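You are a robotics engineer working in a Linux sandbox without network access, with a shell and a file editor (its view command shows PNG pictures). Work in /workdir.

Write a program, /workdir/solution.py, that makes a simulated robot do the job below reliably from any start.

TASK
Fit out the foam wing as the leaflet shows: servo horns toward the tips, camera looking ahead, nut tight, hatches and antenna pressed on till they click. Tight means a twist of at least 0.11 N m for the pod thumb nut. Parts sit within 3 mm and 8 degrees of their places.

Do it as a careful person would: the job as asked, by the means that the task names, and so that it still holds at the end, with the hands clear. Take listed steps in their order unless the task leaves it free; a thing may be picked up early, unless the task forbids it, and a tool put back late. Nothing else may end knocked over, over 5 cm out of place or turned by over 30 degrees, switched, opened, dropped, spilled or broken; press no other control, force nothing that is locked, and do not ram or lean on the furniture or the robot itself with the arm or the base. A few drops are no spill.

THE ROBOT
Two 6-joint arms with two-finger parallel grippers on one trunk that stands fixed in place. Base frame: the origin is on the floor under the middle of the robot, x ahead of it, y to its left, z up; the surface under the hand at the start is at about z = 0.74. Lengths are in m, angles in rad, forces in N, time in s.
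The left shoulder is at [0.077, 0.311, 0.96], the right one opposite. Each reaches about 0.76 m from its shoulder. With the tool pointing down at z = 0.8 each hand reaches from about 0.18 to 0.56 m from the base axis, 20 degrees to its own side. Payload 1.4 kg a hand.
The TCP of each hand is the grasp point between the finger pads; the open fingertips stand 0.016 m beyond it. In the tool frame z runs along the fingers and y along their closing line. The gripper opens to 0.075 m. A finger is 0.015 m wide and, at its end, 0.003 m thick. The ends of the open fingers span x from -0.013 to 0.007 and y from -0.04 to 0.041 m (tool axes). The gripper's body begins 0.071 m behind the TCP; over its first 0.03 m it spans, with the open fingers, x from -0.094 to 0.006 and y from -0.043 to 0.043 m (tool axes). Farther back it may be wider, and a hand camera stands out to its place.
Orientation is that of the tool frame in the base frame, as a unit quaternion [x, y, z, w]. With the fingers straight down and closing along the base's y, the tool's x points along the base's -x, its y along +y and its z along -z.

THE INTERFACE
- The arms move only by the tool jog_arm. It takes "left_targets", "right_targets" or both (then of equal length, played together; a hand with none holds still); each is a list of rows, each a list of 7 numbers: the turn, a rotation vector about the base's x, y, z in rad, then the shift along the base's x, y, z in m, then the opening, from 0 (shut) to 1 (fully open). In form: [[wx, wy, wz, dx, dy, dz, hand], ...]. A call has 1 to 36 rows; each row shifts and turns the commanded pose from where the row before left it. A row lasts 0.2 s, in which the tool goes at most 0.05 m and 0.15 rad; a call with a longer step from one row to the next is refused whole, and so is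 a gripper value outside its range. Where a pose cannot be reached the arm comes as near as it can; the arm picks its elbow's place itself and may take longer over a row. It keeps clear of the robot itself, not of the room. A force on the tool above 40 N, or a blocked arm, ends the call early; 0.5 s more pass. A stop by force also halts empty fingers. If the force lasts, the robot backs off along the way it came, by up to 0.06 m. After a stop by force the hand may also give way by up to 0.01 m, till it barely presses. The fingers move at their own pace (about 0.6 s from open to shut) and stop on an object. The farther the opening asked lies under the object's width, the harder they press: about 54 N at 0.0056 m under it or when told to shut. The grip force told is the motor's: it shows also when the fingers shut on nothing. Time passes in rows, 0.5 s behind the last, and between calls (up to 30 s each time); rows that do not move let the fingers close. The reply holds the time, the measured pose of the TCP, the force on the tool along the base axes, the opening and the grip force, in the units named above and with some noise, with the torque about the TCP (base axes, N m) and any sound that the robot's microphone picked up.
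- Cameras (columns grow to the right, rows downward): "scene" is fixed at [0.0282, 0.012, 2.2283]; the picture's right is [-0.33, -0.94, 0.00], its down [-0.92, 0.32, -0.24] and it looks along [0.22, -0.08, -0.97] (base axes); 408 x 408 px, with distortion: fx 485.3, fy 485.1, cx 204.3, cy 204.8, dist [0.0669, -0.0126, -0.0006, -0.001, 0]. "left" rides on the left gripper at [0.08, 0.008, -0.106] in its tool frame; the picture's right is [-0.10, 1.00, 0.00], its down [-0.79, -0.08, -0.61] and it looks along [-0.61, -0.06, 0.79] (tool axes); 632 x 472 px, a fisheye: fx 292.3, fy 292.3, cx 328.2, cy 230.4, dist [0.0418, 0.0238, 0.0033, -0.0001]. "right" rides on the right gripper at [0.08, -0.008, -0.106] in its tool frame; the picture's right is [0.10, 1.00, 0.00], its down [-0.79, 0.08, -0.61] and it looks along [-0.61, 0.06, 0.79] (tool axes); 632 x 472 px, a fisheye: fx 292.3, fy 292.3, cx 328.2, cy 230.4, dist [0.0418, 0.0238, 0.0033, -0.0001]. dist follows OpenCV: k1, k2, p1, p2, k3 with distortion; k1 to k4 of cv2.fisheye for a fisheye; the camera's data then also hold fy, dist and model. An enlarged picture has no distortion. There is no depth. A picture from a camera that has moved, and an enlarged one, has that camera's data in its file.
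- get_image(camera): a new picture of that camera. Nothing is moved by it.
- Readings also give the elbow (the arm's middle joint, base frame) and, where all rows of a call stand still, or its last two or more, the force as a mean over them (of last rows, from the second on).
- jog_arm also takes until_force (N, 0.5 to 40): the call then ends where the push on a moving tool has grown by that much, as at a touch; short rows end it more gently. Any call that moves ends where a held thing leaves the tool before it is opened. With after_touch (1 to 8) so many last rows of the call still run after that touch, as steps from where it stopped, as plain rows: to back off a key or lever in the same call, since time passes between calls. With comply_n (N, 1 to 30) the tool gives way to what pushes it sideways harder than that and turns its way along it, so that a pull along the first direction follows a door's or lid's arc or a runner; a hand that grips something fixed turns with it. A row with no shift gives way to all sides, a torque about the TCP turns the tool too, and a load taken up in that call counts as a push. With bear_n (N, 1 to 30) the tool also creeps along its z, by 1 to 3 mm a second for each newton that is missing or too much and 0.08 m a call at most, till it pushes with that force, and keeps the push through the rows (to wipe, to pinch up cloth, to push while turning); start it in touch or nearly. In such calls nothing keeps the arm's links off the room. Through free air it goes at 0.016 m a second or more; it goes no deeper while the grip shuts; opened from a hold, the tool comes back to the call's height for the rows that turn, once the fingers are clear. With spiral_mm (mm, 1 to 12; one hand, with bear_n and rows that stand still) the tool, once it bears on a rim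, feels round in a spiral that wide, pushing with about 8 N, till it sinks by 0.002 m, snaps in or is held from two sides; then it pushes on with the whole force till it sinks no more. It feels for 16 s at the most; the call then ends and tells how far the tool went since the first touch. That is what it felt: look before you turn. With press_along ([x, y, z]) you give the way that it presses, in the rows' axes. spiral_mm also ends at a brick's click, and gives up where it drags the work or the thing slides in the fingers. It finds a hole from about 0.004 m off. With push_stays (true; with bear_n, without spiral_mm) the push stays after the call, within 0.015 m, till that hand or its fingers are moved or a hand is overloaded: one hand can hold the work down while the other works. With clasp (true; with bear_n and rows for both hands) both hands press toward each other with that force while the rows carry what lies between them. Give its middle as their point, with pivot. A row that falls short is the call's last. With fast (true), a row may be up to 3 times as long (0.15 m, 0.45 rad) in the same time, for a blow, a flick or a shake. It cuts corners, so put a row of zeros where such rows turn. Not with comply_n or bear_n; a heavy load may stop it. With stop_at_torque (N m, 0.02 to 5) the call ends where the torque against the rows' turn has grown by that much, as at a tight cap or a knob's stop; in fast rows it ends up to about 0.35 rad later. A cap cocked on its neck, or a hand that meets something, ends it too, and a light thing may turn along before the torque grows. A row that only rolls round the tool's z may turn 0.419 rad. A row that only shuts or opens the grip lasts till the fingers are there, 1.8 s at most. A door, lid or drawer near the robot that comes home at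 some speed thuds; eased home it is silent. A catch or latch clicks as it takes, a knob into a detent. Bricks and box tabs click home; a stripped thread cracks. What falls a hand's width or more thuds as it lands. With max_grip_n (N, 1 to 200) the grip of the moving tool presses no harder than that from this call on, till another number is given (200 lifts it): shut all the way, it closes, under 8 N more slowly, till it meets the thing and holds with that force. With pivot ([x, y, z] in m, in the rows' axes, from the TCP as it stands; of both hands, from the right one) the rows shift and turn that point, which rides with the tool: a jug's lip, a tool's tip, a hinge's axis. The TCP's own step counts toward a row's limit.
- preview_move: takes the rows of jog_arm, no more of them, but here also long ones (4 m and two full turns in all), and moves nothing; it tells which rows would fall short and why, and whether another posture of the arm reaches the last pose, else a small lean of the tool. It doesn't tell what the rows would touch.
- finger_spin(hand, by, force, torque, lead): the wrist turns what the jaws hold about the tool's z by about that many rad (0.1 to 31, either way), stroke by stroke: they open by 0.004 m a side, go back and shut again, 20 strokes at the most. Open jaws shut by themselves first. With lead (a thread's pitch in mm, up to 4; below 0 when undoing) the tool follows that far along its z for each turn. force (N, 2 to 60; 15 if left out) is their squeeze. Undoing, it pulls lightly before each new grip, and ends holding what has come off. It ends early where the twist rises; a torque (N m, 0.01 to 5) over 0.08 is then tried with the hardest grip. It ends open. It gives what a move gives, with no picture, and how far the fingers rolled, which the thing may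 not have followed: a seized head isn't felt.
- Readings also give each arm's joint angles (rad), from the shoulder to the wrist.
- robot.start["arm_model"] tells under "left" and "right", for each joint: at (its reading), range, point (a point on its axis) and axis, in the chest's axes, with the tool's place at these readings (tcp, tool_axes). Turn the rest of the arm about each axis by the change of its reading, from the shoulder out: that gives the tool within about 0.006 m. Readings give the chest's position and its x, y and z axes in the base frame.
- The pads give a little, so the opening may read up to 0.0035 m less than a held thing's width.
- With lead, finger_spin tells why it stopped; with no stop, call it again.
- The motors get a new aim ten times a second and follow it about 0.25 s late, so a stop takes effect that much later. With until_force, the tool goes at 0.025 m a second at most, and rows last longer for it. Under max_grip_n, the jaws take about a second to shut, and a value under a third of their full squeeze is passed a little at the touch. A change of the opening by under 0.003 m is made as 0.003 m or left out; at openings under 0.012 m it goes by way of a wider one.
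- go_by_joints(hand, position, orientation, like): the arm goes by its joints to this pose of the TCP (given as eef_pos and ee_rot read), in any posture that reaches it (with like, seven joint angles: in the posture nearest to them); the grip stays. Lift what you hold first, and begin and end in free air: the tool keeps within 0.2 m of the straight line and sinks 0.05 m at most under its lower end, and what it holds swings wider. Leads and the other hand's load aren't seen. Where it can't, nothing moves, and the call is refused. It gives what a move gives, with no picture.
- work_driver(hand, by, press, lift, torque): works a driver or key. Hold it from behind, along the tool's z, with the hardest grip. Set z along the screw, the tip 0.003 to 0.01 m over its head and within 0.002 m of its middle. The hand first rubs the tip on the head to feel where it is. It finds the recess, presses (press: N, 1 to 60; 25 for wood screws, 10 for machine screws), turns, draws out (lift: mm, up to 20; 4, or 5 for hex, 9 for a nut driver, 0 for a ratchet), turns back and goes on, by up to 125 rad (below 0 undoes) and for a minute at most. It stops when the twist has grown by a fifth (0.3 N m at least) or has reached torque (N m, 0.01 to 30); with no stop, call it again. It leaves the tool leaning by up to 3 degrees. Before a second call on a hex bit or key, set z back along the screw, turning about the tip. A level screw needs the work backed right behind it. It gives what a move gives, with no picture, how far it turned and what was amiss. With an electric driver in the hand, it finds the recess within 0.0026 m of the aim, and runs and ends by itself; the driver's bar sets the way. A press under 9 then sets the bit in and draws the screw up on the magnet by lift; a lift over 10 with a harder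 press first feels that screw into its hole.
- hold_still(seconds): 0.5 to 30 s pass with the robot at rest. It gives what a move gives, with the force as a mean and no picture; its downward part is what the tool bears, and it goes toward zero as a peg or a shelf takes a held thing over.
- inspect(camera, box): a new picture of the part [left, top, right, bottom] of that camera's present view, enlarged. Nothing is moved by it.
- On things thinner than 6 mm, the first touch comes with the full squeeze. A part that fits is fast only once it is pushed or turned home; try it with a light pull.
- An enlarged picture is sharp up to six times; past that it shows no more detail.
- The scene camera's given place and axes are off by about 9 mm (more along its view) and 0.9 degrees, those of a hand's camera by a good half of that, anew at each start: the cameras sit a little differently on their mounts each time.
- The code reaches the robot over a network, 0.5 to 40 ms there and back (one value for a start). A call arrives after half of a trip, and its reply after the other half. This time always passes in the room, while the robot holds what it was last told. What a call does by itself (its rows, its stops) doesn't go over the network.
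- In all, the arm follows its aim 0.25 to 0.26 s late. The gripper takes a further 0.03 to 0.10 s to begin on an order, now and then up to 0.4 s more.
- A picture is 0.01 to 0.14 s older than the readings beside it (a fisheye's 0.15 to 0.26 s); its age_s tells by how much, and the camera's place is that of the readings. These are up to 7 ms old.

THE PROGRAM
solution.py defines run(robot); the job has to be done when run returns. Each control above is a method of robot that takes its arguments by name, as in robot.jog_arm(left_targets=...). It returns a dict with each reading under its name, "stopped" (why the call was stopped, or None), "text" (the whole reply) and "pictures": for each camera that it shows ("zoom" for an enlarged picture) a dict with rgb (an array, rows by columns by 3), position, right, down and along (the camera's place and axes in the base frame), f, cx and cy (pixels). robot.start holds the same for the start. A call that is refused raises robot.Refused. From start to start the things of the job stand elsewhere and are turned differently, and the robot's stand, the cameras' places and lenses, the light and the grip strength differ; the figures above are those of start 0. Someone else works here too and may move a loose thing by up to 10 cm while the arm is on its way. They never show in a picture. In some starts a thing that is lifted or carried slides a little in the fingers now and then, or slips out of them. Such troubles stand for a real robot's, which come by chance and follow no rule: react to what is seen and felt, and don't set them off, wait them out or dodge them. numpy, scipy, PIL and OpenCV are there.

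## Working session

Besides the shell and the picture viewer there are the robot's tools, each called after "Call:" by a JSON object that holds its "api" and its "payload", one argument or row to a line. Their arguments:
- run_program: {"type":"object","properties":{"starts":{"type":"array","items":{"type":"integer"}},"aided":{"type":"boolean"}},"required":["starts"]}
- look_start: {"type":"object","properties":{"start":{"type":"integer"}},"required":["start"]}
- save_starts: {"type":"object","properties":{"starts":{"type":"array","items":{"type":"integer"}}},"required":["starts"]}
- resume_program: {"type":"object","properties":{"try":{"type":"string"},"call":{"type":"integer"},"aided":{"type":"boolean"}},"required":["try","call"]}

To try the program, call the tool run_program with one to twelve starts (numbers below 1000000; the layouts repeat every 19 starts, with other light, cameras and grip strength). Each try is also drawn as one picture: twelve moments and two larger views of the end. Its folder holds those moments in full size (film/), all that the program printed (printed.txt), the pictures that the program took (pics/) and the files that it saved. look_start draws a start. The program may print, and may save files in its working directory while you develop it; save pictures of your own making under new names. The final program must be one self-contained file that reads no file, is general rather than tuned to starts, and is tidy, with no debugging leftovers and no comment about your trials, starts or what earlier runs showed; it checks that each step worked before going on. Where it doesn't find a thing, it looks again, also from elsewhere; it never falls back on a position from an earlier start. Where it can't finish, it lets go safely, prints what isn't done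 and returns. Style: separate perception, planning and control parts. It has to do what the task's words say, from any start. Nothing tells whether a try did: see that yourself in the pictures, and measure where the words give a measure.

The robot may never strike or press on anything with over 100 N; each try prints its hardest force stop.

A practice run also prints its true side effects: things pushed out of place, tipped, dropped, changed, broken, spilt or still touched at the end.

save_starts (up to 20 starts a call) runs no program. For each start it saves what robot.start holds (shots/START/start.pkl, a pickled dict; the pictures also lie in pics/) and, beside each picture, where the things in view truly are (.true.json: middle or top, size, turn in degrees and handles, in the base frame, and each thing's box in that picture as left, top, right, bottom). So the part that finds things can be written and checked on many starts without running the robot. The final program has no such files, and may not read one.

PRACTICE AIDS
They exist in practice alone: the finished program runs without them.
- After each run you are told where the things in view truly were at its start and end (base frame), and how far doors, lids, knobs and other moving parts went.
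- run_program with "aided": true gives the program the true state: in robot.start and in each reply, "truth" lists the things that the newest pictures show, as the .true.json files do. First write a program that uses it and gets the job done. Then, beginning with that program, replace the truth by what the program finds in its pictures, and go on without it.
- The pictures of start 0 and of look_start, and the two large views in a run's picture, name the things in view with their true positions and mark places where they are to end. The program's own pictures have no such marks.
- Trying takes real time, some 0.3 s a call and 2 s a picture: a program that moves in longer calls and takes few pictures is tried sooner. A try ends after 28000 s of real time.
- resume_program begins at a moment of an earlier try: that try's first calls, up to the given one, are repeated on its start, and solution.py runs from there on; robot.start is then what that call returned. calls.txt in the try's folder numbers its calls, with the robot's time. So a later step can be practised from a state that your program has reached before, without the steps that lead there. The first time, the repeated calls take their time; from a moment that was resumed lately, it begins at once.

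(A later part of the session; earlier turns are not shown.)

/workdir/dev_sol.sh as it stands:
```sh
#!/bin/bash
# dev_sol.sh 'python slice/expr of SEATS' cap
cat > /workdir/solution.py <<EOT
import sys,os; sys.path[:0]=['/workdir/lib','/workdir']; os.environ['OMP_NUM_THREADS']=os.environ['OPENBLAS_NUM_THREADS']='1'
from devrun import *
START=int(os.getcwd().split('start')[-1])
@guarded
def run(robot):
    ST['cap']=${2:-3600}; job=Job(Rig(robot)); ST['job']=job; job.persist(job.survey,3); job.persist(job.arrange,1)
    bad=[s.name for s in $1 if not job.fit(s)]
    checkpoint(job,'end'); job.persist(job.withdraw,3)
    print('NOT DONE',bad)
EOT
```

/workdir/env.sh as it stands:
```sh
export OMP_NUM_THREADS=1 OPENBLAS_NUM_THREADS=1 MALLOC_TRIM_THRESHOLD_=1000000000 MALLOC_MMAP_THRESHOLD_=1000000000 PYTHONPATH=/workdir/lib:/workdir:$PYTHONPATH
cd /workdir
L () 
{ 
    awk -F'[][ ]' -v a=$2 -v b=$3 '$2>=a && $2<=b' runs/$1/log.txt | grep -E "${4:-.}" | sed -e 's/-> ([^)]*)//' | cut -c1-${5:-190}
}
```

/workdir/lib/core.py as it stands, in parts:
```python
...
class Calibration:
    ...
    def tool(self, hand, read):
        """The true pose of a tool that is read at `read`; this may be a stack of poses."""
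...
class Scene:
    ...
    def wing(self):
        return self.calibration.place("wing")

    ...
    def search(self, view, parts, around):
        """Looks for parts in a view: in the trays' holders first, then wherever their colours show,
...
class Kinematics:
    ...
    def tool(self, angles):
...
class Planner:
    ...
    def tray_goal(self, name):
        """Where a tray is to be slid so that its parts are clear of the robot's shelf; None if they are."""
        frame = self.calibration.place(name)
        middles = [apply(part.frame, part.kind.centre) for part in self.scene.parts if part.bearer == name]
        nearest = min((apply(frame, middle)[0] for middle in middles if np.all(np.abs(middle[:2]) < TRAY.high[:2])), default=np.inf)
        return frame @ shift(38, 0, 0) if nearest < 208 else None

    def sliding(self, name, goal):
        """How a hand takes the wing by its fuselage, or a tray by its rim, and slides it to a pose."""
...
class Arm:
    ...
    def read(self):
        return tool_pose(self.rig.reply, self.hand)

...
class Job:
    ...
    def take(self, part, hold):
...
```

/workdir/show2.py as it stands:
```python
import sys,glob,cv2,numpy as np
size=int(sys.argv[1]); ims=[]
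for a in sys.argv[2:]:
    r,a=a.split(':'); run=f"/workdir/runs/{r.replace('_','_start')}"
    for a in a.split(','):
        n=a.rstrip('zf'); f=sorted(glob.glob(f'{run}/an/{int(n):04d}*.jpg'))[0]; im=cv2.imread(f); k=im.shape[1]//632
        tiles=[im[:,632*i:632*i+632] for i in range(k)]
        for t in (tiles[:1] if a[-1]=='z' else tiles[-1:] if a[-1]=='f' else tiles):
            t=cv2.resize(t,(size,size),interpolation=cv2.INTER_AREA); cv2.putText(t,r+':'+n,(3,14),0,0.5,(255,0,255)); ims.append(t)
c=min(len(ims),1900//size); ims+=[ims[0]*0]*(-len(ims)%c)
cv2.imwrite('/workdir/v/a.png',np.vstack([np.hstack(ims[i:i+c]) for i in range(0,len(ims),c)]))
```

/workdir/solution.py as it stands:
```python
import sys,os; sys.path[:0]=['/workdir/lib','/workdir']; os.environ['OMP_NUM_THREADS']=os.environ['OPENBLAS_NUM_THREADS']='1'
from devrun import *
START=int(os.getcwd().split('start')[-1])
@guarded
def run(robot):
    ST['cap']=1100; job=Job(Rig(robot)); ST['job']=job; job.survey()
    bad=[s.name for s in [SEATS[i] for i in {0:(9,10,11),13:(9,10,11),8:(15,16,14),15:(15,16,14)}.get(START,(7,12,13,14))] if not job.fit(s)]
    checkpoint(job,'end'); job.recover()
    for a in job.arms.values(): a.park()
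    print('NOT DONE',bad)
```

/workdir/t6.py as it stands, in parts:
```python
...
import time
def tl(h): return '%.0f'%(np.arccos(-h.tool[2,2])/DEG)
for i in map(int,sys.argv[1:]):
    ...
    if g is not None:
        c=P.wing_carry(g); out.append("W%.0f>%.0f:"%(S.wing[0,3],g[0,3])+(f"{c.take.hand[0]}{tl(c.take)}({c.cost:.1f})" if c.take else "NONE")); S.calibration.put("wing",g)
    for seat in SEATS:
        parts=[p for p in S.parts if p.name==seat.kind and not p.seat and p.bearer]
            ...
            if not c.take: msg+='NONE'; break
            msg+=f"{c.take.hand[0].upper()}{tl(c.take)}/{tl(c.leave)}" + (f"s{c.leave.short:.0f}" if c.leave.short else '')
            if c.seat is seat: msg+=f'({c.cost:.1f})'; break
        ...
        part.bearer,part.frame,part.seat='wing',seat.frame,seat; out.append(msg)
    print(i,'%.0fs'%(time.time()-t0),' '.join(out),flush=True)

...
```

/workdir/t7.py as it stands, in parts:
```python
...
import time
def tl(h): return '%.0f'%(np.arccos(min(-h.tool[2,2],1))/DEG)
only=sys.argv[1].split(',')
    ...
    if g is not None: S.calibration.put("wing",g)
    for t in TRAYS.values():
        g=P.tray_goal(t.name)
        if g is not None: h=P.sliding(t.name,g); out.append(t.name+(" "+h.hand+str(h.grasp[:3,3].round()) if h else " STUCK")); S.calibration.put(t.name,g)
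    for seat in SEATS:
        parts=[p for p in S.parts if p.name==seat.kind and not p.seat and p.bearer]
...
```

```bash
cd /workdir; source env.sh; python3 - <<'E'
s=open('t6.py').read().split('\n')
i=[k for k,l in enumerate(s) if "flush=True" in l][0]
s='\n'.join(s[:i+1])+'\n'
s=s.replace('''c=P.wing_carry(g); out.append("W%.0f>%.0f:"%(S.wing[0,3],g[0,3])+(f"{c.take.hand[0]}{tl(c.take)}({c.cost:.1f})" if c.take else "NONE"));''','''c=P.sliding('wing',g); out.append("W:"+(f"{c.hand[0]}{tl(c)}" if c else "NONE"));''')
s=s.replace("    for seat in SEATS:","    for t in TRAYS.values():\n        g=P.tray_goal(t.name)\n        if g is not None: h=P.sliding(t.name,g); out.append('T:'+(h.hand[0] if h else 'NONE')); S.calibration.put(t.name,g)\n    for seat in SEATS:")
s=s.replace("np.arccos(-h.tool[2,2])","np.arccos(min(-h.tool[2,2],1))").replace("""+ (f"s{c.leave.short:.0f}" if c.leave.short else '')""","")
open('t6.py','w').write(s)
E
(python3 t6.py 1 2 4 5 6 7 8 11 12 > v/t6a.txt 2>&1 & python3 t6.py 3 9 10 13 14 15 16 17 18 > v/t6b.txt 2>&1; wait); cat v/t6?.txt | python3 -c "
import sys,re
for l in sys.stdin:
    w=re.findall(r'[A-Za-z ]+:\S+',l)
    print(l.split()[:2],[x.strip() for x in w if 'NONE' in x or '>' in x or '}' in x or x.startswith(' T') or re.search(r'\(([4-9]|\d\d)\.',x) or re.search(r'/(4|5|6|7)\d',x)])
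"
```

```text
['1', '49s'] ['motor :L45/45(1.7)', 'antenn:R39/51>R0/0(0.3)', 'camera:L0/0>R15/15(1.1)', 'Rfin:R60/60(4.2)']
['2', '71s'] ['Lservo:L0/0>R0/0(1.5)', 'autopi:L45/45(2.4)', 'video :L45/45(3.2)', 'motor :L15/15>R15/15(0.3)', 'antenn:R24/20>L40/45>R0/0(0.3)', 'camera:L0/0>R15/15(1.1)', 'Rfin:R45/45(2.5)']
['4', '81s'] ['motor :R45/35>L45/45(5.4)', 'motor :L45/45(1.7)', 'antenn:R40/45>R0/0(0.3)', 'camera:L0/0>R15/15(1.2)', 'Rfin:R60/60(4.7)']
['5', '37s'] ['Rservo:L15/15>R0/0(1.5)', 'motor :L45/45(2.5)', 'antenn:R40/45>R0/0(0.3)', 'camera:L0/0>R15/15(1.1)', 'Rfin:R45/45(2.7)']
['6', '24s'] ['antenn:R40/45>R0/0(0.3)', 'camera:L0/0>R15/15(1.2)', 'Rfin:L15/15}R60/60(3.7)']
['7', '26s'] ['antenn:R40/45>R0/0(0.3)', 'camera:L45/45>L15/15(1.2)', 'Rfin:R60/60(3.9)']
['8', '27s'] ['antenn:R27/51>R0/0(0.3)', 'camera absent Rfin:L15/15}R60/60(3.7)']
['11', '34s'] ['T:l', 'nose h:R30/30>R15/15(0.5)', 'antenn:R40/45>R0/0(0.3)', 'camera:L0/0>L15/15(1.2)', 'Rfin:L45/45(3.0)']
['12', '43s'] ['Rservo:L0/0>R15/15(1.6)', 'antenn:R45/45>R0/0(0.3)', 'camera:L0/0>R15/15(1.2)', 'Rfin:L15/15}R45/45(2.5)']
['3', '60s'] ['motor :NONE', 'antenn:R31/51>R0/0(0.3)', 'camera:L30/30>R15/15(1.1)', 'Rfin:R60/60(3.8)']
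['9', '28s'] ['motor :L45/45(2.5)', 'antenn:R26/51>R0/0(0.3)', 'camera:L0/0>R15/15(1.2)', 'Rfin:R45/45(3.0)']
['10', '62s'] ['batter:L0/0(4.9)', 'motor :L0/0>R0/0(0.9)', 'motor :L45/45(1.7)', 'antenn:R10/11>L40/45>R0/0(0.3)', 'camera:L0/0>R15/15(1.2)', 'Rfin:R45/45(2.5)']
['13', '86s'] ['antenn:R7/6>L40/45>R0/0(0.3)', 'camera:L0/0>L15/15(1.2)', 'Rfin:R60/60(3.8)']
['14', '59s'] ['T:l', 'batter:L15/15>R15/15(0.9)', 'motor :L45/45(1.7)', 'antenn:R10/11>L40/45>R0/0(0.3)', 'camera:L0/0>R15/15(1.3)', 'Rfin:R45/45(2.5)']
['15', '26s'] ['antenn:R40/45>R0/0(0.3)', 'camera:L0/0>L15/15(1.2)', 'Rfin:L60/60(3.8)']
['16', '28s'] ['batter:L0/0(4.5)', 'motor :L45/45(1.7)', 'antenn:R40/45>R0/0(0.3)', 'camera:L0/0>R15/15(1.2)', 'Rfin:R45/45(2.7)']
['17', '59s'] ['Lservo:L0/0>R0/0(1.5)', 'video :L45/45(3.2)', 'motor :L0/0>R0/0(0.2)', 'antenn:R40/45>R0/0(0.3)']
['18', '38s'] ['Rservo:L0/0>R15/15(1.7)', 'antenn:R10/11>R40/45>R0/0(0.3)', 'camera:L0/0>L15/15(1.2)', 'Rfin:L45/45(3.1)']
```

```bash
cd /workdir; source env.sh; ./dev_sol.sh '[SEATS[i] for i in {0:(9,10,11),13:(9,10,11),8:(15,16,14),3:(9,10,11),4:(4,6,15,16),11:(1,2,5,12),12:(7,13,15,16),7:(1,2,3,4,5)}[START]]' 1700
```

```text
(no output)
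```

Call:
{"api": "run_program", "payload": {
  "starts": [0,13,8,3,4,11,12,7],
  "aided": true
}}

```text
start 0: the program ran to its end; ended at 496 s after 285 calls; force stops 0; side effects: none; picture: runs/028_start0/film.png
truly, at the start (base frame, m): foam wing middle [0.391, -0.112, 0.758], turned -89.0 degrees; carbon spar middle [0.407, -0.394, 0.75], turned -2.0 degrees; wing battery middle [0.314, 0.284, 0.756], turned -93.0 degrees; radio receiver middle [0.283, 0.213, 0.751], turned 99.0 degrees; autopilot module middle [0.394, 0.28, 0.752], turned -93.0 degrees; motor driver middle [0.335, 0.223, 0.751], turned -93.0 degrees; wing camera middle [0.449, 0.215, 0.757], turned -93.0 degrees; satellite receiver middle [0.391, 0.218, 0.752], turned -93.0 degrees; video transmitter middle [0.452, 0.277, 0.755], turned -93.0 degrees; servo middle [0.293, 0.171, 0.756], turned -93.0 degrees; servo middle [0.349, 0.168, 0.756], turned -93.0 degrees; wing fin middle [0.424, 0.167, 0.783], turned -93.0 degrees; wing fin middle [0.505, 0.162, 0.783], turned -93.0 degrees; motor pod middle [0.505, 0.244, 0.759], turned -93.0 degrees; nose hatch middle [0.335, -0.452, 0.753], turned -92.0 degrees; tail hatch middle [0.462, -0.457, 0.752], turned -92.0 degrees
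truly, at the end (base frame, m): foam wing middle [0.393, -0.1, 0.758], turned -86.0 degrees; carbon spar middle [0.407, -0.394, 0.75], turned -2.0 degrees; wing battery middle [0.314, 0.284, 0.756], turned -93.0 degrees; radio receiver middle [0.283, 0.213, 0.751], turned 99.0 degrees; autopilot module middle [0.394, 0.28, 0.752], turned -93.0 degrees; motor driver middle [0.335, 0.223, 0.751], turned -93.0 degrees; wing camera middle [0.449, 0.215, 0.757], turned -93.0 degrees; satellite receiver middle [0.391, 0.218, 0.752], turned -93.0 degrees; video transmitter middle [0.452, 0.277, 0.755], turned -93.0 degrees; servo middle [0.293, 0.171, 0.756], turned -93.0 degrees; servo middle [0.349, 0.168, 0.756], turned -93.0 degrees; wing fin middle [0.424, 0.167, 0.783], turned -93.0 degrees; wing fin middle [0.505, 0.162, 0.783], turned -93.0 degrees; motor pod middle [0.521, -0.091, 0.782], turned -84.0 degrees; nose hatch middle [0.335, -0.452, 0.753], turned -92.0 degrees; tail hatch middle [0.45, -0.096, 0.775], turned -86.0 degrees
NOT DONE ['thumb nut']

start 13: the program ran to its end; ended at 412 s after 237 calls; force stops 0; side effects: none; picture: runs/028_start13/film.png
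truly, at the start (base frame, m): foam wing middle [0.342, -0.071, 0.758], turned -92.0 degrees; carbon spar middle [0.37, -0.376, 0.75], turned -10.0 degrees; wing battery middle [0.259, 0.317, 0.756], turned -91.0 degrees; radio receiver middle [0.239, 0.257, 0.751], turned -91.0 degrees; autopilot module middle [0.339, 0.316, 0.752], turned -91.0 degrees; motor driver middle [0.283, 0.256, 0.751], turned -91.0 degrees; wing camera middle [0.396, 0.253, 0.757], turned -91.0 degrees; satellite receiver middle [0.339, 0.254, 0.752], turned -91.0 degrees; video transmitter middle [0.397, 0.315, 0.755], turned -91.0 degrees; servo middle [0.242, 0.203, 0.756], turned -91.0 degrees; servo middle [0.296, 0.192, 0.756], turned 67.0 degrees; wing fin middle [0.373, 0.203, 0.783], turned -91.0 degrees; wing fin middle [0.455, 0.202, 0.783], turned -91.0 degrees; motor pod middle [0.451, 0.284, 0.759], turned -91.0 degrees; nose hatch middle [0.29, -0.423, 0.753], turned -100.0 degrees; tail hatch middle [0.416, -0.446, 0.752], turned -100.0 degrees
truly, at the end (base frame, m): foam wing middle [0.346, -0.06, 0.758], turned -91.0 degrees; carbon spar middle [0.37, -0.376, 0.75], turned -10.0 degrees; wing battery middle [0.259, 0.317, 0.756], turned -91.0 degrees; radio receiver middle [0.239, 0.257, 0.751], turned -91.0 degrees; autopilot module middle [0.339, 0.316, 0.752], turned -91.0 degrees; motor driver middle [0.283, 0.256, 0.751], turned -91.0 degrees; wing camera middle [0.396, 0.253, 0.757], turned -91.0 degrees; satellite receiver middle [0.339, 0.254, 0.752], turned -91.0 degrees; video transmitter middle [0.397, 0.315, 0.755], turned -91.0 degrees; servo middle [0.242, 0.203, 0.756], turned -91.0 degrees; servo middle [0.296, 0.192, 0.756], turned 67.0 degrees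; wing fin middle [0.373, 0.203, 0.783], turned -91.0 degrees; wing fin middle [0.455, 0.202, 0.783], turned -91.0 degrees; motor pod middle [0.474, -0.061, 0.782], turned -88.0 degrees; nose hatch middle [0.29, -0.423, 0.753], turned -100.0 degrees; tail hatch middle [0.403, -0.061, 0.775], turned -91.0 degrees
NOT DONE ['thumb nut']

start 8: the program ran to its end; ended at 258 s after 158 calls; force stops 0; side effects: none; picture: runs/028_start8/film.png
truly, at the start (base frame, m): foam wing middle [0.471, -0.03, 0.758], turned -90.0 degrees; carbon spar middle [0.462, -0.336, 0.75], turned 0.0 degrees; wing battery middle [0.386, 0.406, 0.756], turned -102.0 degrees; radio receiver middle [0.354, 0.351, 0.751], turned -102.0 degrees; autopilot module middle [0.469, 0.374, 0.752], turned -52.0 degrees; motor driver middle [0.396, 0.342, 0.751], turned -102.0 degrees; satellite receiver middle [0.451, 0.328, 0.752], turned -102.0 degrees; video transmitter middle [0.521, 0.376, 0.755], turned -102.0 degrees; servo middle [0.346, 0.298, 0.756], turned -102.0 degrees; servo middle [0.385, 0.287, 0.756], turned 40.0 degrees; wing fin middle [0.474, 0.272, 0.783], turned -102.0 degrees; wing fin middle [0.554, 0.254, 0.783], turned -102.0 degrees; motor pod middle [0.567, 0.335, 0.759], turned -102.0 degrees; nose hatch middle [0.391, -0.396, 0.753], turned -90.0 degrees; tail hatch middle [0.551, -0.456, 0.752], turned -71.0 degrees; pod thumb nut middle [0.324, -0.329, 0.75], turned 31.0 degrees
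truly, at the end (base frame, m): foam wing middle [0.337, -0.024, 0.758], turned -92.0 degrees; carbon spar middle [0.462, -0.336, 0.75], turned 0.0 degrees; wing battery middle [0.386, 0.406, 0.756], turned -102.0 degrees; radio receiver middle [0.353, 0.351, 0.751], turned -102.0 degrees; autopilot module middle [0.469, 0.374, 0.752], turned -52.0 degrees; motor driver middle [0.396, 0.342, 0.751], turned -102.0 degrees; wing camera middle [0.208, -0.019, 0.772], turned -91.0 degrees; satellite receiver middle [0.451, 0.328, 0.752], turned -102.0 degrees; video transmitter middle [0.521, 0.376, 0.755], turned -102.0 degrees; servo middle [0.346, 0.298, 0.756], turned -102.0 degrees; servo middle [0.385, 0.287, 0.756], turned 40.0 degrees; wing fin middle [0.413, -0.228, 0.782], turned -93.0 degrees; wing fin middle [0.428, 0.176, 0.782], turned -92.0 degrees; motor pod middle [0.567, 0.335, 0.759], turned -102.0 degrees; nose hatch middle [0.391, -0.396, 0.753], turned -90.0 degrees; tail hatch middle [0.551, -0.456, 0.752], turned -71.0 degrees
NOT DONE []

start 3: the program ran to its end; ended at 584 s after 321 calls; force stops 0; side effects: none; picture: runs/028_start3/film.png
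truly, at the start (base frame, m): foam wing middle [0.446, -0.122, 0.758], turned -94.0 degrees; carbon spar middle [0.455, -0.425, 0.75], turned 11.0 degrees; wing battery middle [0.354, 0.285, 0.756], turned 79.0 degrees; radio receiver middle [0.336, 0.21, 0.751], turned -90.0 degrees; autopilot module middle [0.428, 0.205, 0.752], turned -14.0 degrees; motor driver middle [0.484, 0.196, 0.751], turned -60.0 degrees; wing camera middle [0.536, 0.205, 0.757], turned -113.0 degrees; satellite receiver middle [0.32, 0.162, 0.752], turned 163.0 degrees; video transmitter middle [0.479, 0.287, 0.755], turned 8.0 degrees; servo middle [0.374, 0.215, 0.756], turned -38.0 degrees; servo middle [0.379, 0.17, 0.756], turned -120.0 degrees; wing fin middle [0.471, 0.158, 0.783], turned -90.0 degrees; wing fin middle [0.553, 0.158, 0.783], turned -90.0 degrees; motor pod middle [0.744, 0.179, 0.755], turned -72.0 degrees; nose hatch middle [0.398, -0.497, 0.753], turned -79.0 degrees; tail hatch middle [0.523, -0.473, 0.752], turned -79.0 degrees
truly, at the end (base frame, m): foam wing middle [0.379, -0.112, 0.758], turned -89.0 degrees; carbon spar middle [0.455, -0.425, 0.75], turned 11.0 degrees; wing battery middle [0.354, 0.285, 0.756], turned 79.0 degrees; radio receiver middle [0.336, 0.21, 0.751], turned -90.0 degrees; autopilot module middle [0.428, 0.205, 0.752], turned -14.0 degrees; motor driver middle [0.484, 0.196, 0.751], turned -60.0 degrees; wing camera middle [0.536, 0.205, 0.757], turned -113.0 degrees; satellite receiver middle [0.32, 0.162, 0.752], turned 163.0 degrees; video transmitter middle [0.479, 0.287, 0.755], turned 8.0 degrees; servo middle [0.374, 0.215, 0.756], turned -38.0 degrees; servo middle [0.379, 0.17, 0.756], turned -120.0 degrees;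 wing fin middle [0.471, 0.158, 0.783], turned -90.0 degrees; wing fin middle [0.553, 0.158, 0.783], turned -90.0 degrees; motor pod middle [0.507, -0.108, 0.782], turned -87.0 degrees; nose hatch middle [0.398, -0.497, 0.753], turned -79.0 degrees; tail hatch middle [0.436, -0.11, 0.775], turned -88.0 degrees
NOT DONE ['thumb nut']

start 4: the program ran to its end; ended at 473 s after 263 calls; force stops 1, the hardest at 44 N; side effects: none; picture: runs/028_start4/film.png
truly, at the start (base frame, m): foam wing middle [0.413, -0.072, 0.758], turned -88.0 degrees; carbon spar middle [0.417, -0.386, 0.75], turned -3.0 degrees; wing battery middle [0.306, 0.32, 0.756], turned -90.0 degrees; radio receiver middle [0.287, 0.274, 0.751], turned -71.0 degrees; autopilot module middle [0.329, 0.265, 0.752], turned -76.0 degrees; motor driver middle [0.214, 0.228, 0.747], turned 89.0 degrees; wing camera middle [0.444, 0.258, 0.757], turned -90.0 degrees; satellite receiver middle [0.386, 0.258, 0.752], turned -90.0 degrees; video transmitter middle [0.444, 0.32, 0.755], turned -90.0 degrees; servo middle [0.279, 0.198, 0.756], turned -179.0 degrees; servo middle [0.346, 0.206, 0.756], turned -90.0 degrees; wing fin middle [0.421, 0.208, 0.783], turned -90.0 degrees; wing fin middle [0.503, 0.208, 0.783], turned -90.0 degrees; motor pod middle [0.498, 0.29, 0.759], turned -90.0 degrees; nose hatch middle [0.328, -0.469, 0.753], turned 157.0 degrees; tail hatch middle [0.458, -0.45, 0.752], turned 76.0 degrees
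truly, at the end (base frame, m): foam wing middle [0.368, -0.074, 0.758], turned -89.0 degrees; carbon spar middle [0.417, -0.386, 0.75], turned -3.0 degrees; wing battery middle [0.306, 0.32, 0.756], turned -90.0 degrees; radio receiver middle [0.287, 0.274, 0.751], turned -71.0 degrees; autopilot module middle [0.414, -0.074, 0.767], turned -89.0 degrees; motor driver middle [0.213, 0.222, 0.747], turned 62.0 degrees; wing camera middle [0.444, 0.258, 0.757], turned -90.0 degrees; satellite receiver middle [0.386, 0.258, 0.752], turned -90.0 degrees; video transmitter middle [0.444, 0.32, 0.755], turned -90.0 degrees; servo middle [0.279, 0.198, 0.756], turned -179.0 degrees; servo middle [0.346, 0.206, 0.756], turned -90.0 degrees; wing fin middle [0.455, -0.275, 0.782], turned -89.0 degrees; wing fin middle [0.449, 0.129, 0.782], turned -89.0 degrees; motor pod middle [0.498, 0.29, 0.759], turned -90.0 degrees; nose hatch middle [0.328, -0.469, 0.753], turned 157.0 degrees; tail hatch middle [0.458, -0.45, 0.752], turned 76.0 degrees
NOT DONE ['motor driver']

start 11: the program ran to its end; ended at 425 s after 315 calls; force stops 0; side effects: none; picture: runs/028_start11/film.png
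truly, at the start (base frame, m): foam wing middle [0.269, 0.037, 0.758], turned -89.0 degrees; carbon spar middle [0.292, -0.255, 0.75], turned 2.0 degrees; wing battery middle [0.207, 0.422, 0.756], turned -90.0 degrees; radio receiver middle [0.187, 0.362, 0.751], turned -90.0 degrees; autopilot module middle [0.287, 0.422, 0.752], turned -90.0 degrees; motor driver middle [0.223, 0.372, 0.751], turned -56.0 degrees; wing camera middle [0.344, 0.36, 0.757], turned -90.0 degrees; satellite receiver middle [0.287, 0.36, 0.752], turned -90.0 degrees; video transmitter middle [0.345, 0.422, 0.755], turned -90.0 degrees; servo middle [0.191, 0.308, 0.756], turned -90.0 degrees; servo middle [0.233, 0.308, 0.756], turned 33.0 degrees; wing fin middle [0.322, 0.31, 0.783], turned -90.0 degrees; wing fin middle [0.404, 0.311, 0.783], turned -90.0 degrees; motor pod middle [0.399, 0.393, 0.759], turned -90.0 degrees; nose hatch middle [0.224, -0.318, 0.753], turned -88.0 degrees; tail hatch middle [0.352, -0.312, 0.752], turned -88.0 degrees
truly, at the end (base frame, m): foam wing middle [0.324, 0.05, 0.758], turned -92.0 degrees; carbon spar middle [0.292, -0.255, 0.75], turned 2.0 degrees; wing battery middle [0.239, 0.422, 0.756], turned -90.0 degrees; radio receiver middle [0.315, 0.05, 0.766], turned 89.0 degrees; autopilot module middle [0.319, 0.422, 0.752], turned -90.0 degrees; motor driver middle [0.255, 0.372, 0.751], turned -57.0 degrees; wing camera middle [0.376, 0.36, 0.757], turned -90.0 degrees; satellite receiver middle [0.319, 0.36, 0.752], turned -90.0 degrees; video transmitter middle [0.377, 0.422, 0.755], turned -90.0 degrees; servo middle [0.242, -0.06, 0.752], turned -89.0 degrees; servo middle [0.389, 0.17, 0.758], turned 88.0 degrees; wing fin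 middle [0.354, 0.31, 0.783], turned -90.0 degrees; wing fin middle [0.436, 0.309, 0.783], turned -90.0 degrees; motor pod middle [0.431, 0.391, 0.759], turned -90.0 degrees; nose hatch middle [0.224, -0.318, 0.753], turned -88.0 degrees; tail hatch middle [0.352, -0.312, 0.752], turned -88.0 degrees
NOT DONE ['right servo', 'nose hatch']

start 12: the program ran to its end; ended at 983 s after 309 calls; force stops 0; side effects: wing antenna on the floor; picture: runs/028_start12/film.png
truly, at the start (base frame, m): foam wing middle [0.43, -0.071, 0.758], turned -92.0 degrees; carbon spar middle [0.44, -0.351, 0.75], turned 2.0 degrees; wing battery middle [0.356, 0.32, 0.756], turned -90.0 degrees; radio receiver middle [0.312, 0.262, 0.751], turned 82.0 degrees; autopilot module middle [0.436, 0.32, 0.752], turned -90.0 degrees; motor driver middle [0.38, 0.26, 0.751], turned -90.0 degrees; wing camera middle [0.482, 0.274, 0.757], turned 175.0 degrees; satellite receiver middle [0.436, 0.258, 0.752], turned -90.0 degrees; video transmitter middle [0.494, 0.32, 0.755], turned -90.0 degrees; servo middle [0.34, 0.206, 0.756], turned -90.0 degrees; servo middle [0.396, 0.206, 0.756], turned -90.0 degrees; wing fin middle [0.471, 0.208, 0.783], turned -90.0 degrees; wing fin middle [0.553, 0.208, 0.783], turned -90.0 degrees; motor pod middle [0.548, 0.29, 0.759], turned -90.0 degrees; nose hatch middle [0.373, -0.414, 0.753], turned -88.0 degrees; tail hatch middle [0.485, -0.423, 0.752], turned -74.0 degrees
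truly, at the end (base frame, m): foam wing middle [0.379, -0.073, 0.758], turned -89.0 degrees; carbon spar middle [0.44, -0.351, 0.75], turned 2.0 degrees; wing battery middle [0.356, 0.32, 0.756], turned -90.0 degrees; radio receiver middle [0.312, 0.262, 0.751], turned 82.0 degrees; autopilot module middle [0.436, 0.32, 0.752], turned -90.0 degrees; motor driver middle [0.38, 0.26, 0.751], turned -90.0 degrees; wing camera middle [0.482, 0.274, 0.757], turned 175.0 degrees; satellite receiver middle [0.436, 0.258, 0.752], turned -90.0 degrees; video transmitter middle [0.367, -0.145, 0.764], turned -90.0 degrees; servo middle [0.34, 0.206, 0.756], turned -90.0 degrees; servo middle [0.396, 0.206, 0.756], turned -90.0 degrees; wing fin middle [0.471, 0.208, 0.783], turned -90.0 degrees; wing fin middle [0.553, 0.208, 0.783], turned -90.0 degrees; motor pod middle [0.548, 0.29, 0.759], turned -90.0 degrees; nose hatch middle [0.373, -0.414, 0.753], turned -88.0 degrees; tail hatch middle [0.485, -0.423, 0.752], turned -74.0 degrees
CRASH )
                                                                ~~^^^^^^^^^^^^^^^^^^
  File "/workdir/lib/devrun.py", line 21, in _
    if time.time()-T0>ST.get('cap',3600): raise SystemError('time cap')
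                                          ^^^^^^^^^^^^^^^^^^^^^^^^^^^^^
SystemError: time cap

start 7: the program ran to its end; ended at 504 s after 242 calls; force stops 0; side effects: none; picture: runs/028_start7/film.png
truly, at the start (base frame, m): foam wing middle [0.344, -0.067, 0.758], turned -89.0 degrees; carbon spar middle [0.379, -0.374, 0.75], turned 8.0 degrees; wing battery middle [0.256, 0.32, 0.756], turned -90.0 degrees; radio receiver middle [0.236, 0.243, 0.751], turned -150.0 degrees; autopilot module middle [0.346, 0.32, 0.752], turned -21.0 degrees; motor driver middle [0.274, 0.372, 0.747], turned -174.0 degrees; wing camera middle [0.189, 0.265, 0.753], turned 94.0 degrees; satellite receiver middle [0.336, 0.258, 0.752], turned -90.0 degrees; video transmitter middle [0.394, 0.32, 0.755], turned -90.0 degrees; servo middle [0.24, 0.206, 0.756], turned -90.0 degrees; servo middle [0.296, 0.206, 0.756], turned -90.0 degrees; wing fin middle [0.371, 0.208, 0.783], turned -90.0 degrees; wing fin middle [0.453, 0.208, 0.783], turned -90.0 degrees; motor pod middle [0.448, 0.29, 0.759], turned -90.0 degrees; nose hatch middle [0.318, -0.443, 0.753], turned -82.0 degrees; tail hatch middle [0.486, -0.414, 0.752], turned 81.0 degrees
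truly, at the end (base frame, m): foam wing middle [0.345, -0.059, 0.758], turned -89.0 degrees; carbon spar middle [0.379, -0.374, 0.75], turned 8.0 degrees; wing battery middle [0.283, -0.06, 0.764], turned -89.0 degrees; radio receiver middle [0.337, -0.059, 0.766], turned 91.0 degrees; autopilot module middle [0.391, -0.057, 0.767], turned 91.0 degrees; motor driver middle [0.274, 0.372, 0.747], turned -174.0 degrees; wing camera middle [0.188, 0.265, 0.753], turned 94.0 degrees; satellite receiver middle [0.336, 0.258, 0.752], turned -90.0 degrees; servo middle [0.409, -0.179, 0.758], turned -89.0 degrees; servo middle [0.404, 0.064, 0.758], turned 92.0 degrees; wing fin middle [0.371, 0.208, 0.783], turned -90.0 degrees; wing fin middle [0.453, 0.208, 0.783], turned -90.0 degrees; nose hatch middle [0.318, -0.443, 0.753], turned -82.0 degrees; tail hatch middle [0.486, -0.414, 0.752], turned 81.0 degrees; pod thumb nut middle [0.398, -0.51, 0.75], turned 102.0 degrees; stubby antenna middle [0.425, -0.317, 0.748], turned -108.0 degrees
NOT DONE []
```

```bash
cd /workdir; cat brief.sh; type L 2>/dev/null; grep -n "^L()" -A5 env.sh; for s in 0 13 3 4 11 12 7 8; do echo "-- $s"; grep -E "NOTE|=====" runs/028_start$s/log.txt | cut -c1-130; done
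```

```text
#!/bin/bash
# brief.sh RUN [pattern]
for d in runs/$1_start*; do echo "## $d"; grep -E "${2:-NOTE|SEAT|=====|Error|plan }" $d/log.txt | cut -c1-${3:-170} | uniq -f2; done
-- 0
[16 31s] ===== motor pod real 108s cpu 27s mem 245
[58 107s] ===== thumb nut real 256s cpu 54s mem 245
[69 129s] ===== over thumb nut real 290s cpu 60s mem 245
[98 166s] NOTE the nut does not show on the stud
[115 196s] NOTE the nut does not show on the stud
[134 228s] NOTE the nut does not show on the stud
[151 259s] NOTE the nut does not show on the stud
[167 290s] NOTE the nut does not show on the stud
[183 319s] NOTE the nut does not show on the stud
[202 349s] NOTE the nut does not show on the stud
[221 381s] NOTE the nut does not show on the stud
[240 413s] NOTE the nut does not show on the stud
[256 443s] NOTE the nut does not show on the stud
[256 443s] ===== tail hatch real 953s cpu 148s mem 262
[271 471s] ===== over tail hatch real 999s cpu 155s mem 262
[284 491s] ===== end real 1040s cpu 161s mem 262
-- 13
[16 32s] ===== motor pod real 109s cpu 28s mem 254
[41 72s] ===== thumb nut real 195s cpu 41s mem 254
[49 91s] NOTE the fingers did not close on the nut
[67 113s] ===== over thumb nut real 267s cpu 55s mem 254
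[92 156s] NOTE the nut does not show on the stud
[109 185s] NOTE the nut does not show on the stud
[125 216s] NOTE the nut does not show on the stud
[142 244s] NOTE the nut does not show on the stud
[158 274s] NOTE the nut does not show on the stud
[175 305s] NOTE the nut does not show on the stud
[191 333s] NOTE the nut does not show on the stud
[207 363s] NOTE the nut does not show on the stud
[207 363s] ===== tail hatch real 814s cpu 132s mem 254
[223 393s] ===== over tail hatch real 860s cpu 136s mem 254
[236 407s] ===== end real 895s cpu 139s mem 254
-- 3
[16 40s] ===== motor pod real 131s cpu 33s mem 247
[66 135s] ===== thumb nut real 301s cpu 67s mem 247
[79 160s] ===== over thumb nut real 349s cpu 75s mem 247
[104 200s] NOTE the nut does not show on the stud
[120 231s] NOTE the nut does not show on the stud
[137 264s] NOTE the nut does not show on the stud
[155 295s] NOTE the nut does not show on the stud
[174 327s] NOTE the nut does not show on the stud
[193 361s] NOTE the nut does not show on the stud
[210 392s] NOTE the nut does not show on the stud
[229 425s] NOTE the nut does not show on the stud
[245 455s] NOTE the nut does not show on the stud
[264 488s] NOTE the nut does not show on the stud
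[264 488s] ===== tail hatch real 1004s cpu 169s mem 271
[296 550s] ===== over tail hatch real 1105s cpu 189s mem 271
[320 578s] ===== end real 1170s cpu 196s mem 271
-- 4
[20 39s] ===== autopilot real 150s cpu 37s mem 245
[57 103s] ===== motor driver real 257s cpu 50s mem 245
[122 288s] NOTE the fingers did not get around the motor driver
[132 298s] NOTE the fingers did not get around the motor driver
[142 308s] NOTE the fingers did not get around the motor driver
[152 318s] NOTE the fingers did not get around the motor driver
[162 328s] NOTE the fingers did not get around the motor driver
[172 338s] NOTE the fingers did not get around the motor driver
[172 338s] ===== right fin real 861s cpu 301s mem 286
[183 363s] NOTE the fingers did not get around the fin
[237 437s] ===== left fin real 1031s cpu 329s mem 286
[262 468s] ===== end real 1092s cpu 336s mem 286
-- 11
[13 32s] NOTE the left arm did not arrive: it fell short
[25 50s] NOTE the left arm did not arrive: it fell short
[37 69s] NOTE the left arm did not arrive: it fell short
[48 80s] ===== left servo real 209s cpu 45s mem 279
[84 131s] ===== right servo real 310s cpu 63s mem 279
[172 245s] NOTE the servo does not go in
[190 272s] NOTE the fingers did not get around the servo
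[201 284s] NOTE the fingers did not get around the servo
[212 296s] NOTE the fingers did not get around the servo
[223 307s] NOTE the fingers did not get around the servo
[234 318s] NOTE the fingers did not get around the servo
[245 328s] NOTE the fingers did not get around the servo
[256 340s] NOTE the fingers did not get around the servo
[267 352s] NOTE the fingers did not get around the servo
[278 364s] NOTE the fingers did not get around the servo
[278 364s] ===== radio receiver real 789s cpu 123s mem 279
[304 402s] ===== nose hatch real 866s cpu 133s mem 279
[305 407s] NOTE the left arm did not arrive: it fell short
[306 409s] NOTE the left arm did not arrive: it fell short
[307 410s] NOTE the left arm did not arrive: it fell short
[308 412s] NOTE the left arm did not arrive: it fell short
[309 413s] NOTE the left arm did not arrive: it fell short
[310 414s] NOTE the left arm did not arrive: it fell short
[311 416s] NOTE the left arm did not arrive: it fell short
[312 418s] NOTE the left arm did not arrive: it fell short
[313 419s] NOTE the left arm did not arrive: it fell short
[314 421s] NOTE the left arm did not arrive: it fell short
[314 421s] ===== end real 892s cpu 142s mem 279
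-- 12
[16 34s] ===== video transmitter real 108s cpu 29s mem 242
[53 100s] ===== antenna real 219s cpu 47s mem 242
[118 318s] NOTE the antenna is not to be found
[162 485s] NOTE the antenna is not to be found
[206 651s] NOTE the antenna is not to be found
[250 812s] NOTE the antenna is not to be found
[294 937s] NOTE the antenna is not to be found
-- 7
[20 62s] ===== left servo real 183s cpu 57s mem 244
[46 109s] ===== right servo real 272s cpu 73s mem 244
[71 149s] ===== battery real 350s cpu 83s mem 244
[83 172s] NOTE the battery slipped out of the fingers
[143 279s] ===== autopilot real 606s cpu 134s mem 244
[170 327s] ===== radio receiver real 707s cpu 150s mem 244
[240 498s] ===== end real 968s cpu 206s mem 244
-- 8
[23 50s] ===== right fin real 132s cpu 36s mem 250
[86 149s] ===== left fin real 318s cpu 65s mem 250
[115 184s] ===== camera real 400s cpu 73s mem 250
[157 252s] ===== end real 536s cpu 100s mem 250
```

```bash
cd /workdir; cat >> env.sh <<'E'
L() { awk -v a=$2 -v b=$3 '{n=substr($1,2)+0; if(n>=a&&n<=b) print}' /workdir/runs/$1/log.txt | grep -E "${4:-.}" | cut -c1-${5:-170}; }
E
source env.sh; L 028_start0 69 100; python3 show2.py 500 028_0:98z,98f 028_13:92z,92f 028_3:104z,104f
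```

```text
[69 129s] look R wing (-1.1 0.3 2.2 | -1.1 0.7 0.1) load 0.75 (-0.0 -0.0 -0.4 | 0.1 -0.4 -0.1) rel (-0.9 -3.0 34.4 | -0.7 -0.1 -5.0) not in truth
[69 129s] ===== over thumb nut real 290s cpu 60s mem 245
[70 132s] R 4r (0.9 3.1 -19.0) -> (494.5 -110.7 807.8) F (0.5 -0.3 0.9) w17.0  rel (0.6 -0.1 17.6 | -0.5 -0.1 -4.9)  
[72 132s] look R wing (0.5 -0.6 -0.1 | 0.0 0.0 -0.0) load 0.74 (-0.0 -0.0 0.0 | 0.0 -0.0 0.0) rel (1.1 -0.7 17.5 | -0.5 -0.1 -4.9) not in truth
[73 134s] R 3r (-1.1 0.7 -7.0) -> (494.3 -110.0 801.8) F (-0.5 -0.5 0.9) w17.0  rel (0.5 0.5 11.5 | -0.5 -0.1 -4.9)  
[75 134s] look R wing (-0.2 -0.3 -0.1 | -0.0 0.0 0.0) load 0.72 (0.0 -0.0 -0.1 | 0.0 0.1 -0.0) rel (0.2 0.1 11.5 | -0.6 -0.1 -4.9) not in truth
[76 136s] R 3r (-0.2 -0.1 -3.5) -> (492.8 -109.9 797.5) F (-0.1 -0.1 0.3) w17.0  rel (-1.0 0.4 7.3 | -0.6 -0.1 -4.9)  
[77 137s] R 3r (1.1 -0.4 -4.4) -> (493.5 -109.4 795.4) F (-0.8 -0.2 2.2) w17.0  rel (-0.3 0.9 5.2 | -0.5 -0.1 -4.9)  
[78 141s] R 14r (-1.8 7.3 -0.4) -> (497.8 -104.1 795.5) F (1.4 1.8 3.0) w17.0  rel (0.7 0.5 5.2 | 0.5 0.5 -4.3) {'bear_n': 3} 
[80 141s] look R wing (-0.7 0.9 0.4 | -0.2 -0.4 0.1) load 0.55 (-0.2 -0.0 0.0 | -0.1 0.5 0.0) rel (0.2 1.3 5.6 | 0.9 0.2 -4.2) not in truth
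[81 145s] R 1r (0.0 0.0 0.0) -> (499.6 -103.1 793.9) F (0.0 -0.4 0.8) w22.1    
[82 146s] R 4r (-0.7 -0.2 45.1) -> (496.3 -104.6 826.2) F (0.6 0.2 -1.0) w22.1    
[83 147s] R 1r (2.8 1.5 12.6) -> (499.5 -102.2 839.1) F (2.7 1.4 -0.2) w22.1    
[85 147s] look R wing (1.2 0.4 -0.4 | -0.0 -0.1 -0.1)
[85 147s] SEAT thumb nut True out 4.3 0.58 (-0.0 -0.0 4.3 | 0.0 0.1 -0.0) not in truth
[86 152s] R 13r (0.1 -10.4 -23.7) -> (493.7 -110.3 816.0) F (0.3 1.0 -0.2) w26.2    
[87 156s] L 13r (220.8 -406.8 -155.5) -> (486.3 91.6 807.8) F (-0.4 0.8 1.1) w28.8    
[88 156s] look L wing (-2.3 1.8 -0.5 | 0.2 0.2 0.0)
[89 158s] L 2r (3.4 0.0 -19.9) -> (490.1 91.0 789.4) F (-0.2 0.7 1.4) w28.8    
[90 159s] L 2r (-0.6 0.3 -11.9) -> (490.3 91.0 778.2) F (0.6 -0.1 0.2) w28.8    
[91 160s] L 2r (-0.8 0.3 -6.8) -> (488.6 92.1 770.5) F (0.8 -0.3 -0.3) w28.8    
[92 160s] L 1r (0.9 -0.7 0.9) -> (488.6 92.0 770.8) F (-0.7 1.6 -0.2) w28.8    
[93 161s] L 1r (0.9 -0.6 0.6) -> (489.0 91.5 769.3) F (0.4 -0.2 0.8) w28.8    
[94 162s] L 1r (0.5 -0.2 2.1) -> (487.8 90.8 770.4) F (-1.8 0.7 -0.3) w28.8    
[95 163s] L 1r (0.0 0.0 0.0) -> (489.9 90.9 773.3) F (0.3 -0.1 0.4) w9.6    
[96 166s] R 14r (7.3 5.0 -11.3) -> (502.2 -113.1 808.7) F (-0.7 -0.4 -0.3) w26.2    
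[98 166s] look R NO WING (-1.0 0.5 -0.1 | -0.0 0.2 0.0)
[98 166s] NOTE the nut does not show on the stud
[99 171s] L 1r (0.0 0.0 0.0) -> (490.0 90.7 773.2) F (0.7 0.3 -0.5) w13.4    
[100 173s] L 4r (0.0 -0.0 50.0) -> (488.6 92.3 817.8) F (1.0 -0.5 -0.3) w13.4    
```

View /workdir/v/a.png

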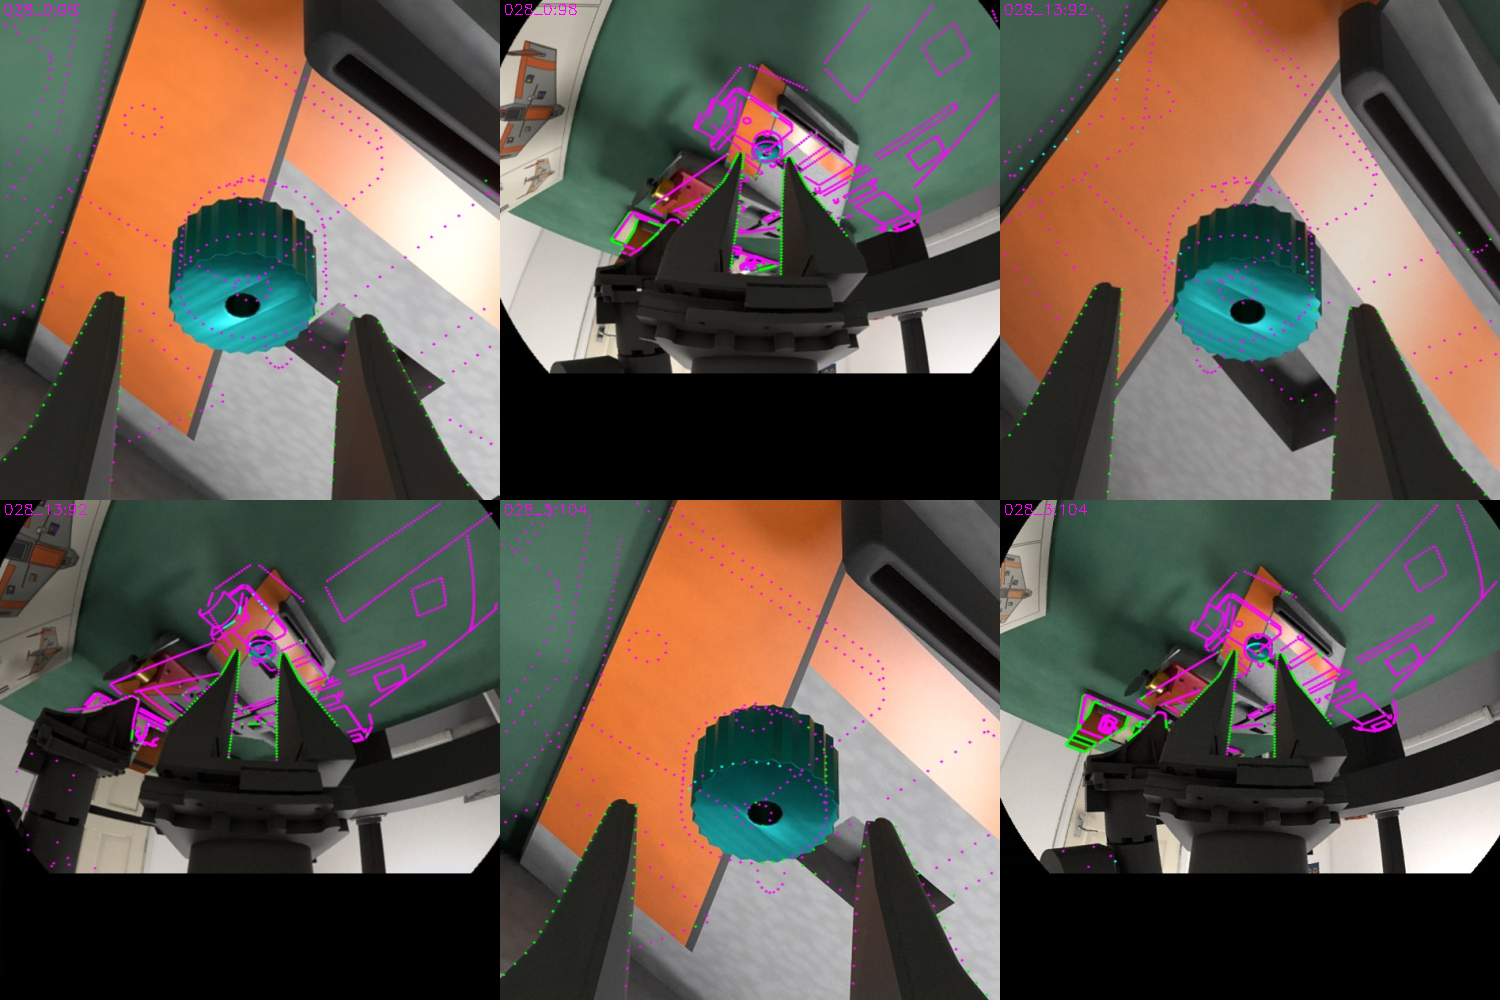

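```bash
cd /workdir; source env.sh; ls runs/028_start0/film runs/028_start0 | tr '\n' ' '; L 028_start0 100 116 "look|SEAT|NOTE|L 1r"; python3 - <<'E'
import cv2,glob,numpy as np
f=sorted(glob.glob('runs/028_start0/film/*'))
ims=[cv2.resize(cv2.imread(x)[40:300,150:490],None,fx=1.45,fy=1.45) for x in f[3:11]]
cv2.imwrite('v/a.png',np.vstack([np.hstack(ims[:4]),np.hstack(ims[4:])]))
E
```

```text
runs/028_start0: an calls.txt cp film film.png log.txt obs pics printed.txt solution.py  runs/028_start0/film: 00_0s.png 01_31s.png 02_66s.png 03_95s.png 04_116s.png 05_152s.png 06_183s.png 07_235s.png 08_281s.png 09_349s.png 10_413s.png 11_496s.png [103 174s] look R wing (0.2 -3.6 -0.2 | 0.0 -0.1 -0.2)
[103 174s] SEAT thumb nut True out 4.3 0.55 (-0.1 -0.0 4.3 | -0.1 -0.1 0.0) not in truth
[107 186s] look L wing (-0.4 2.4 0.3 | -0.0 0.0 0.1)
[111 191s] L 1r (1.0 -0.7 0.3) -> (488.6 92.8 771.3) F (-0.6 1.0 1.5) w27.5    
[112 192s] L 1r (0.0 0.0 0.0) -> (489.0 92.6 771.3) F (0.1 -0.1 -0.7) w9.3    
[115 196s] look R NO WING (-0.1 0.7 0.1 | 0.0 0.0 -0.0)
[115 196s] NOTE the nut does not show on the stud
[116 202s] L 1r (0.0 0.0 0.0) -> (490.5 91.9 772.4) F (-0.7 0.5 1.0) w13.4    
```

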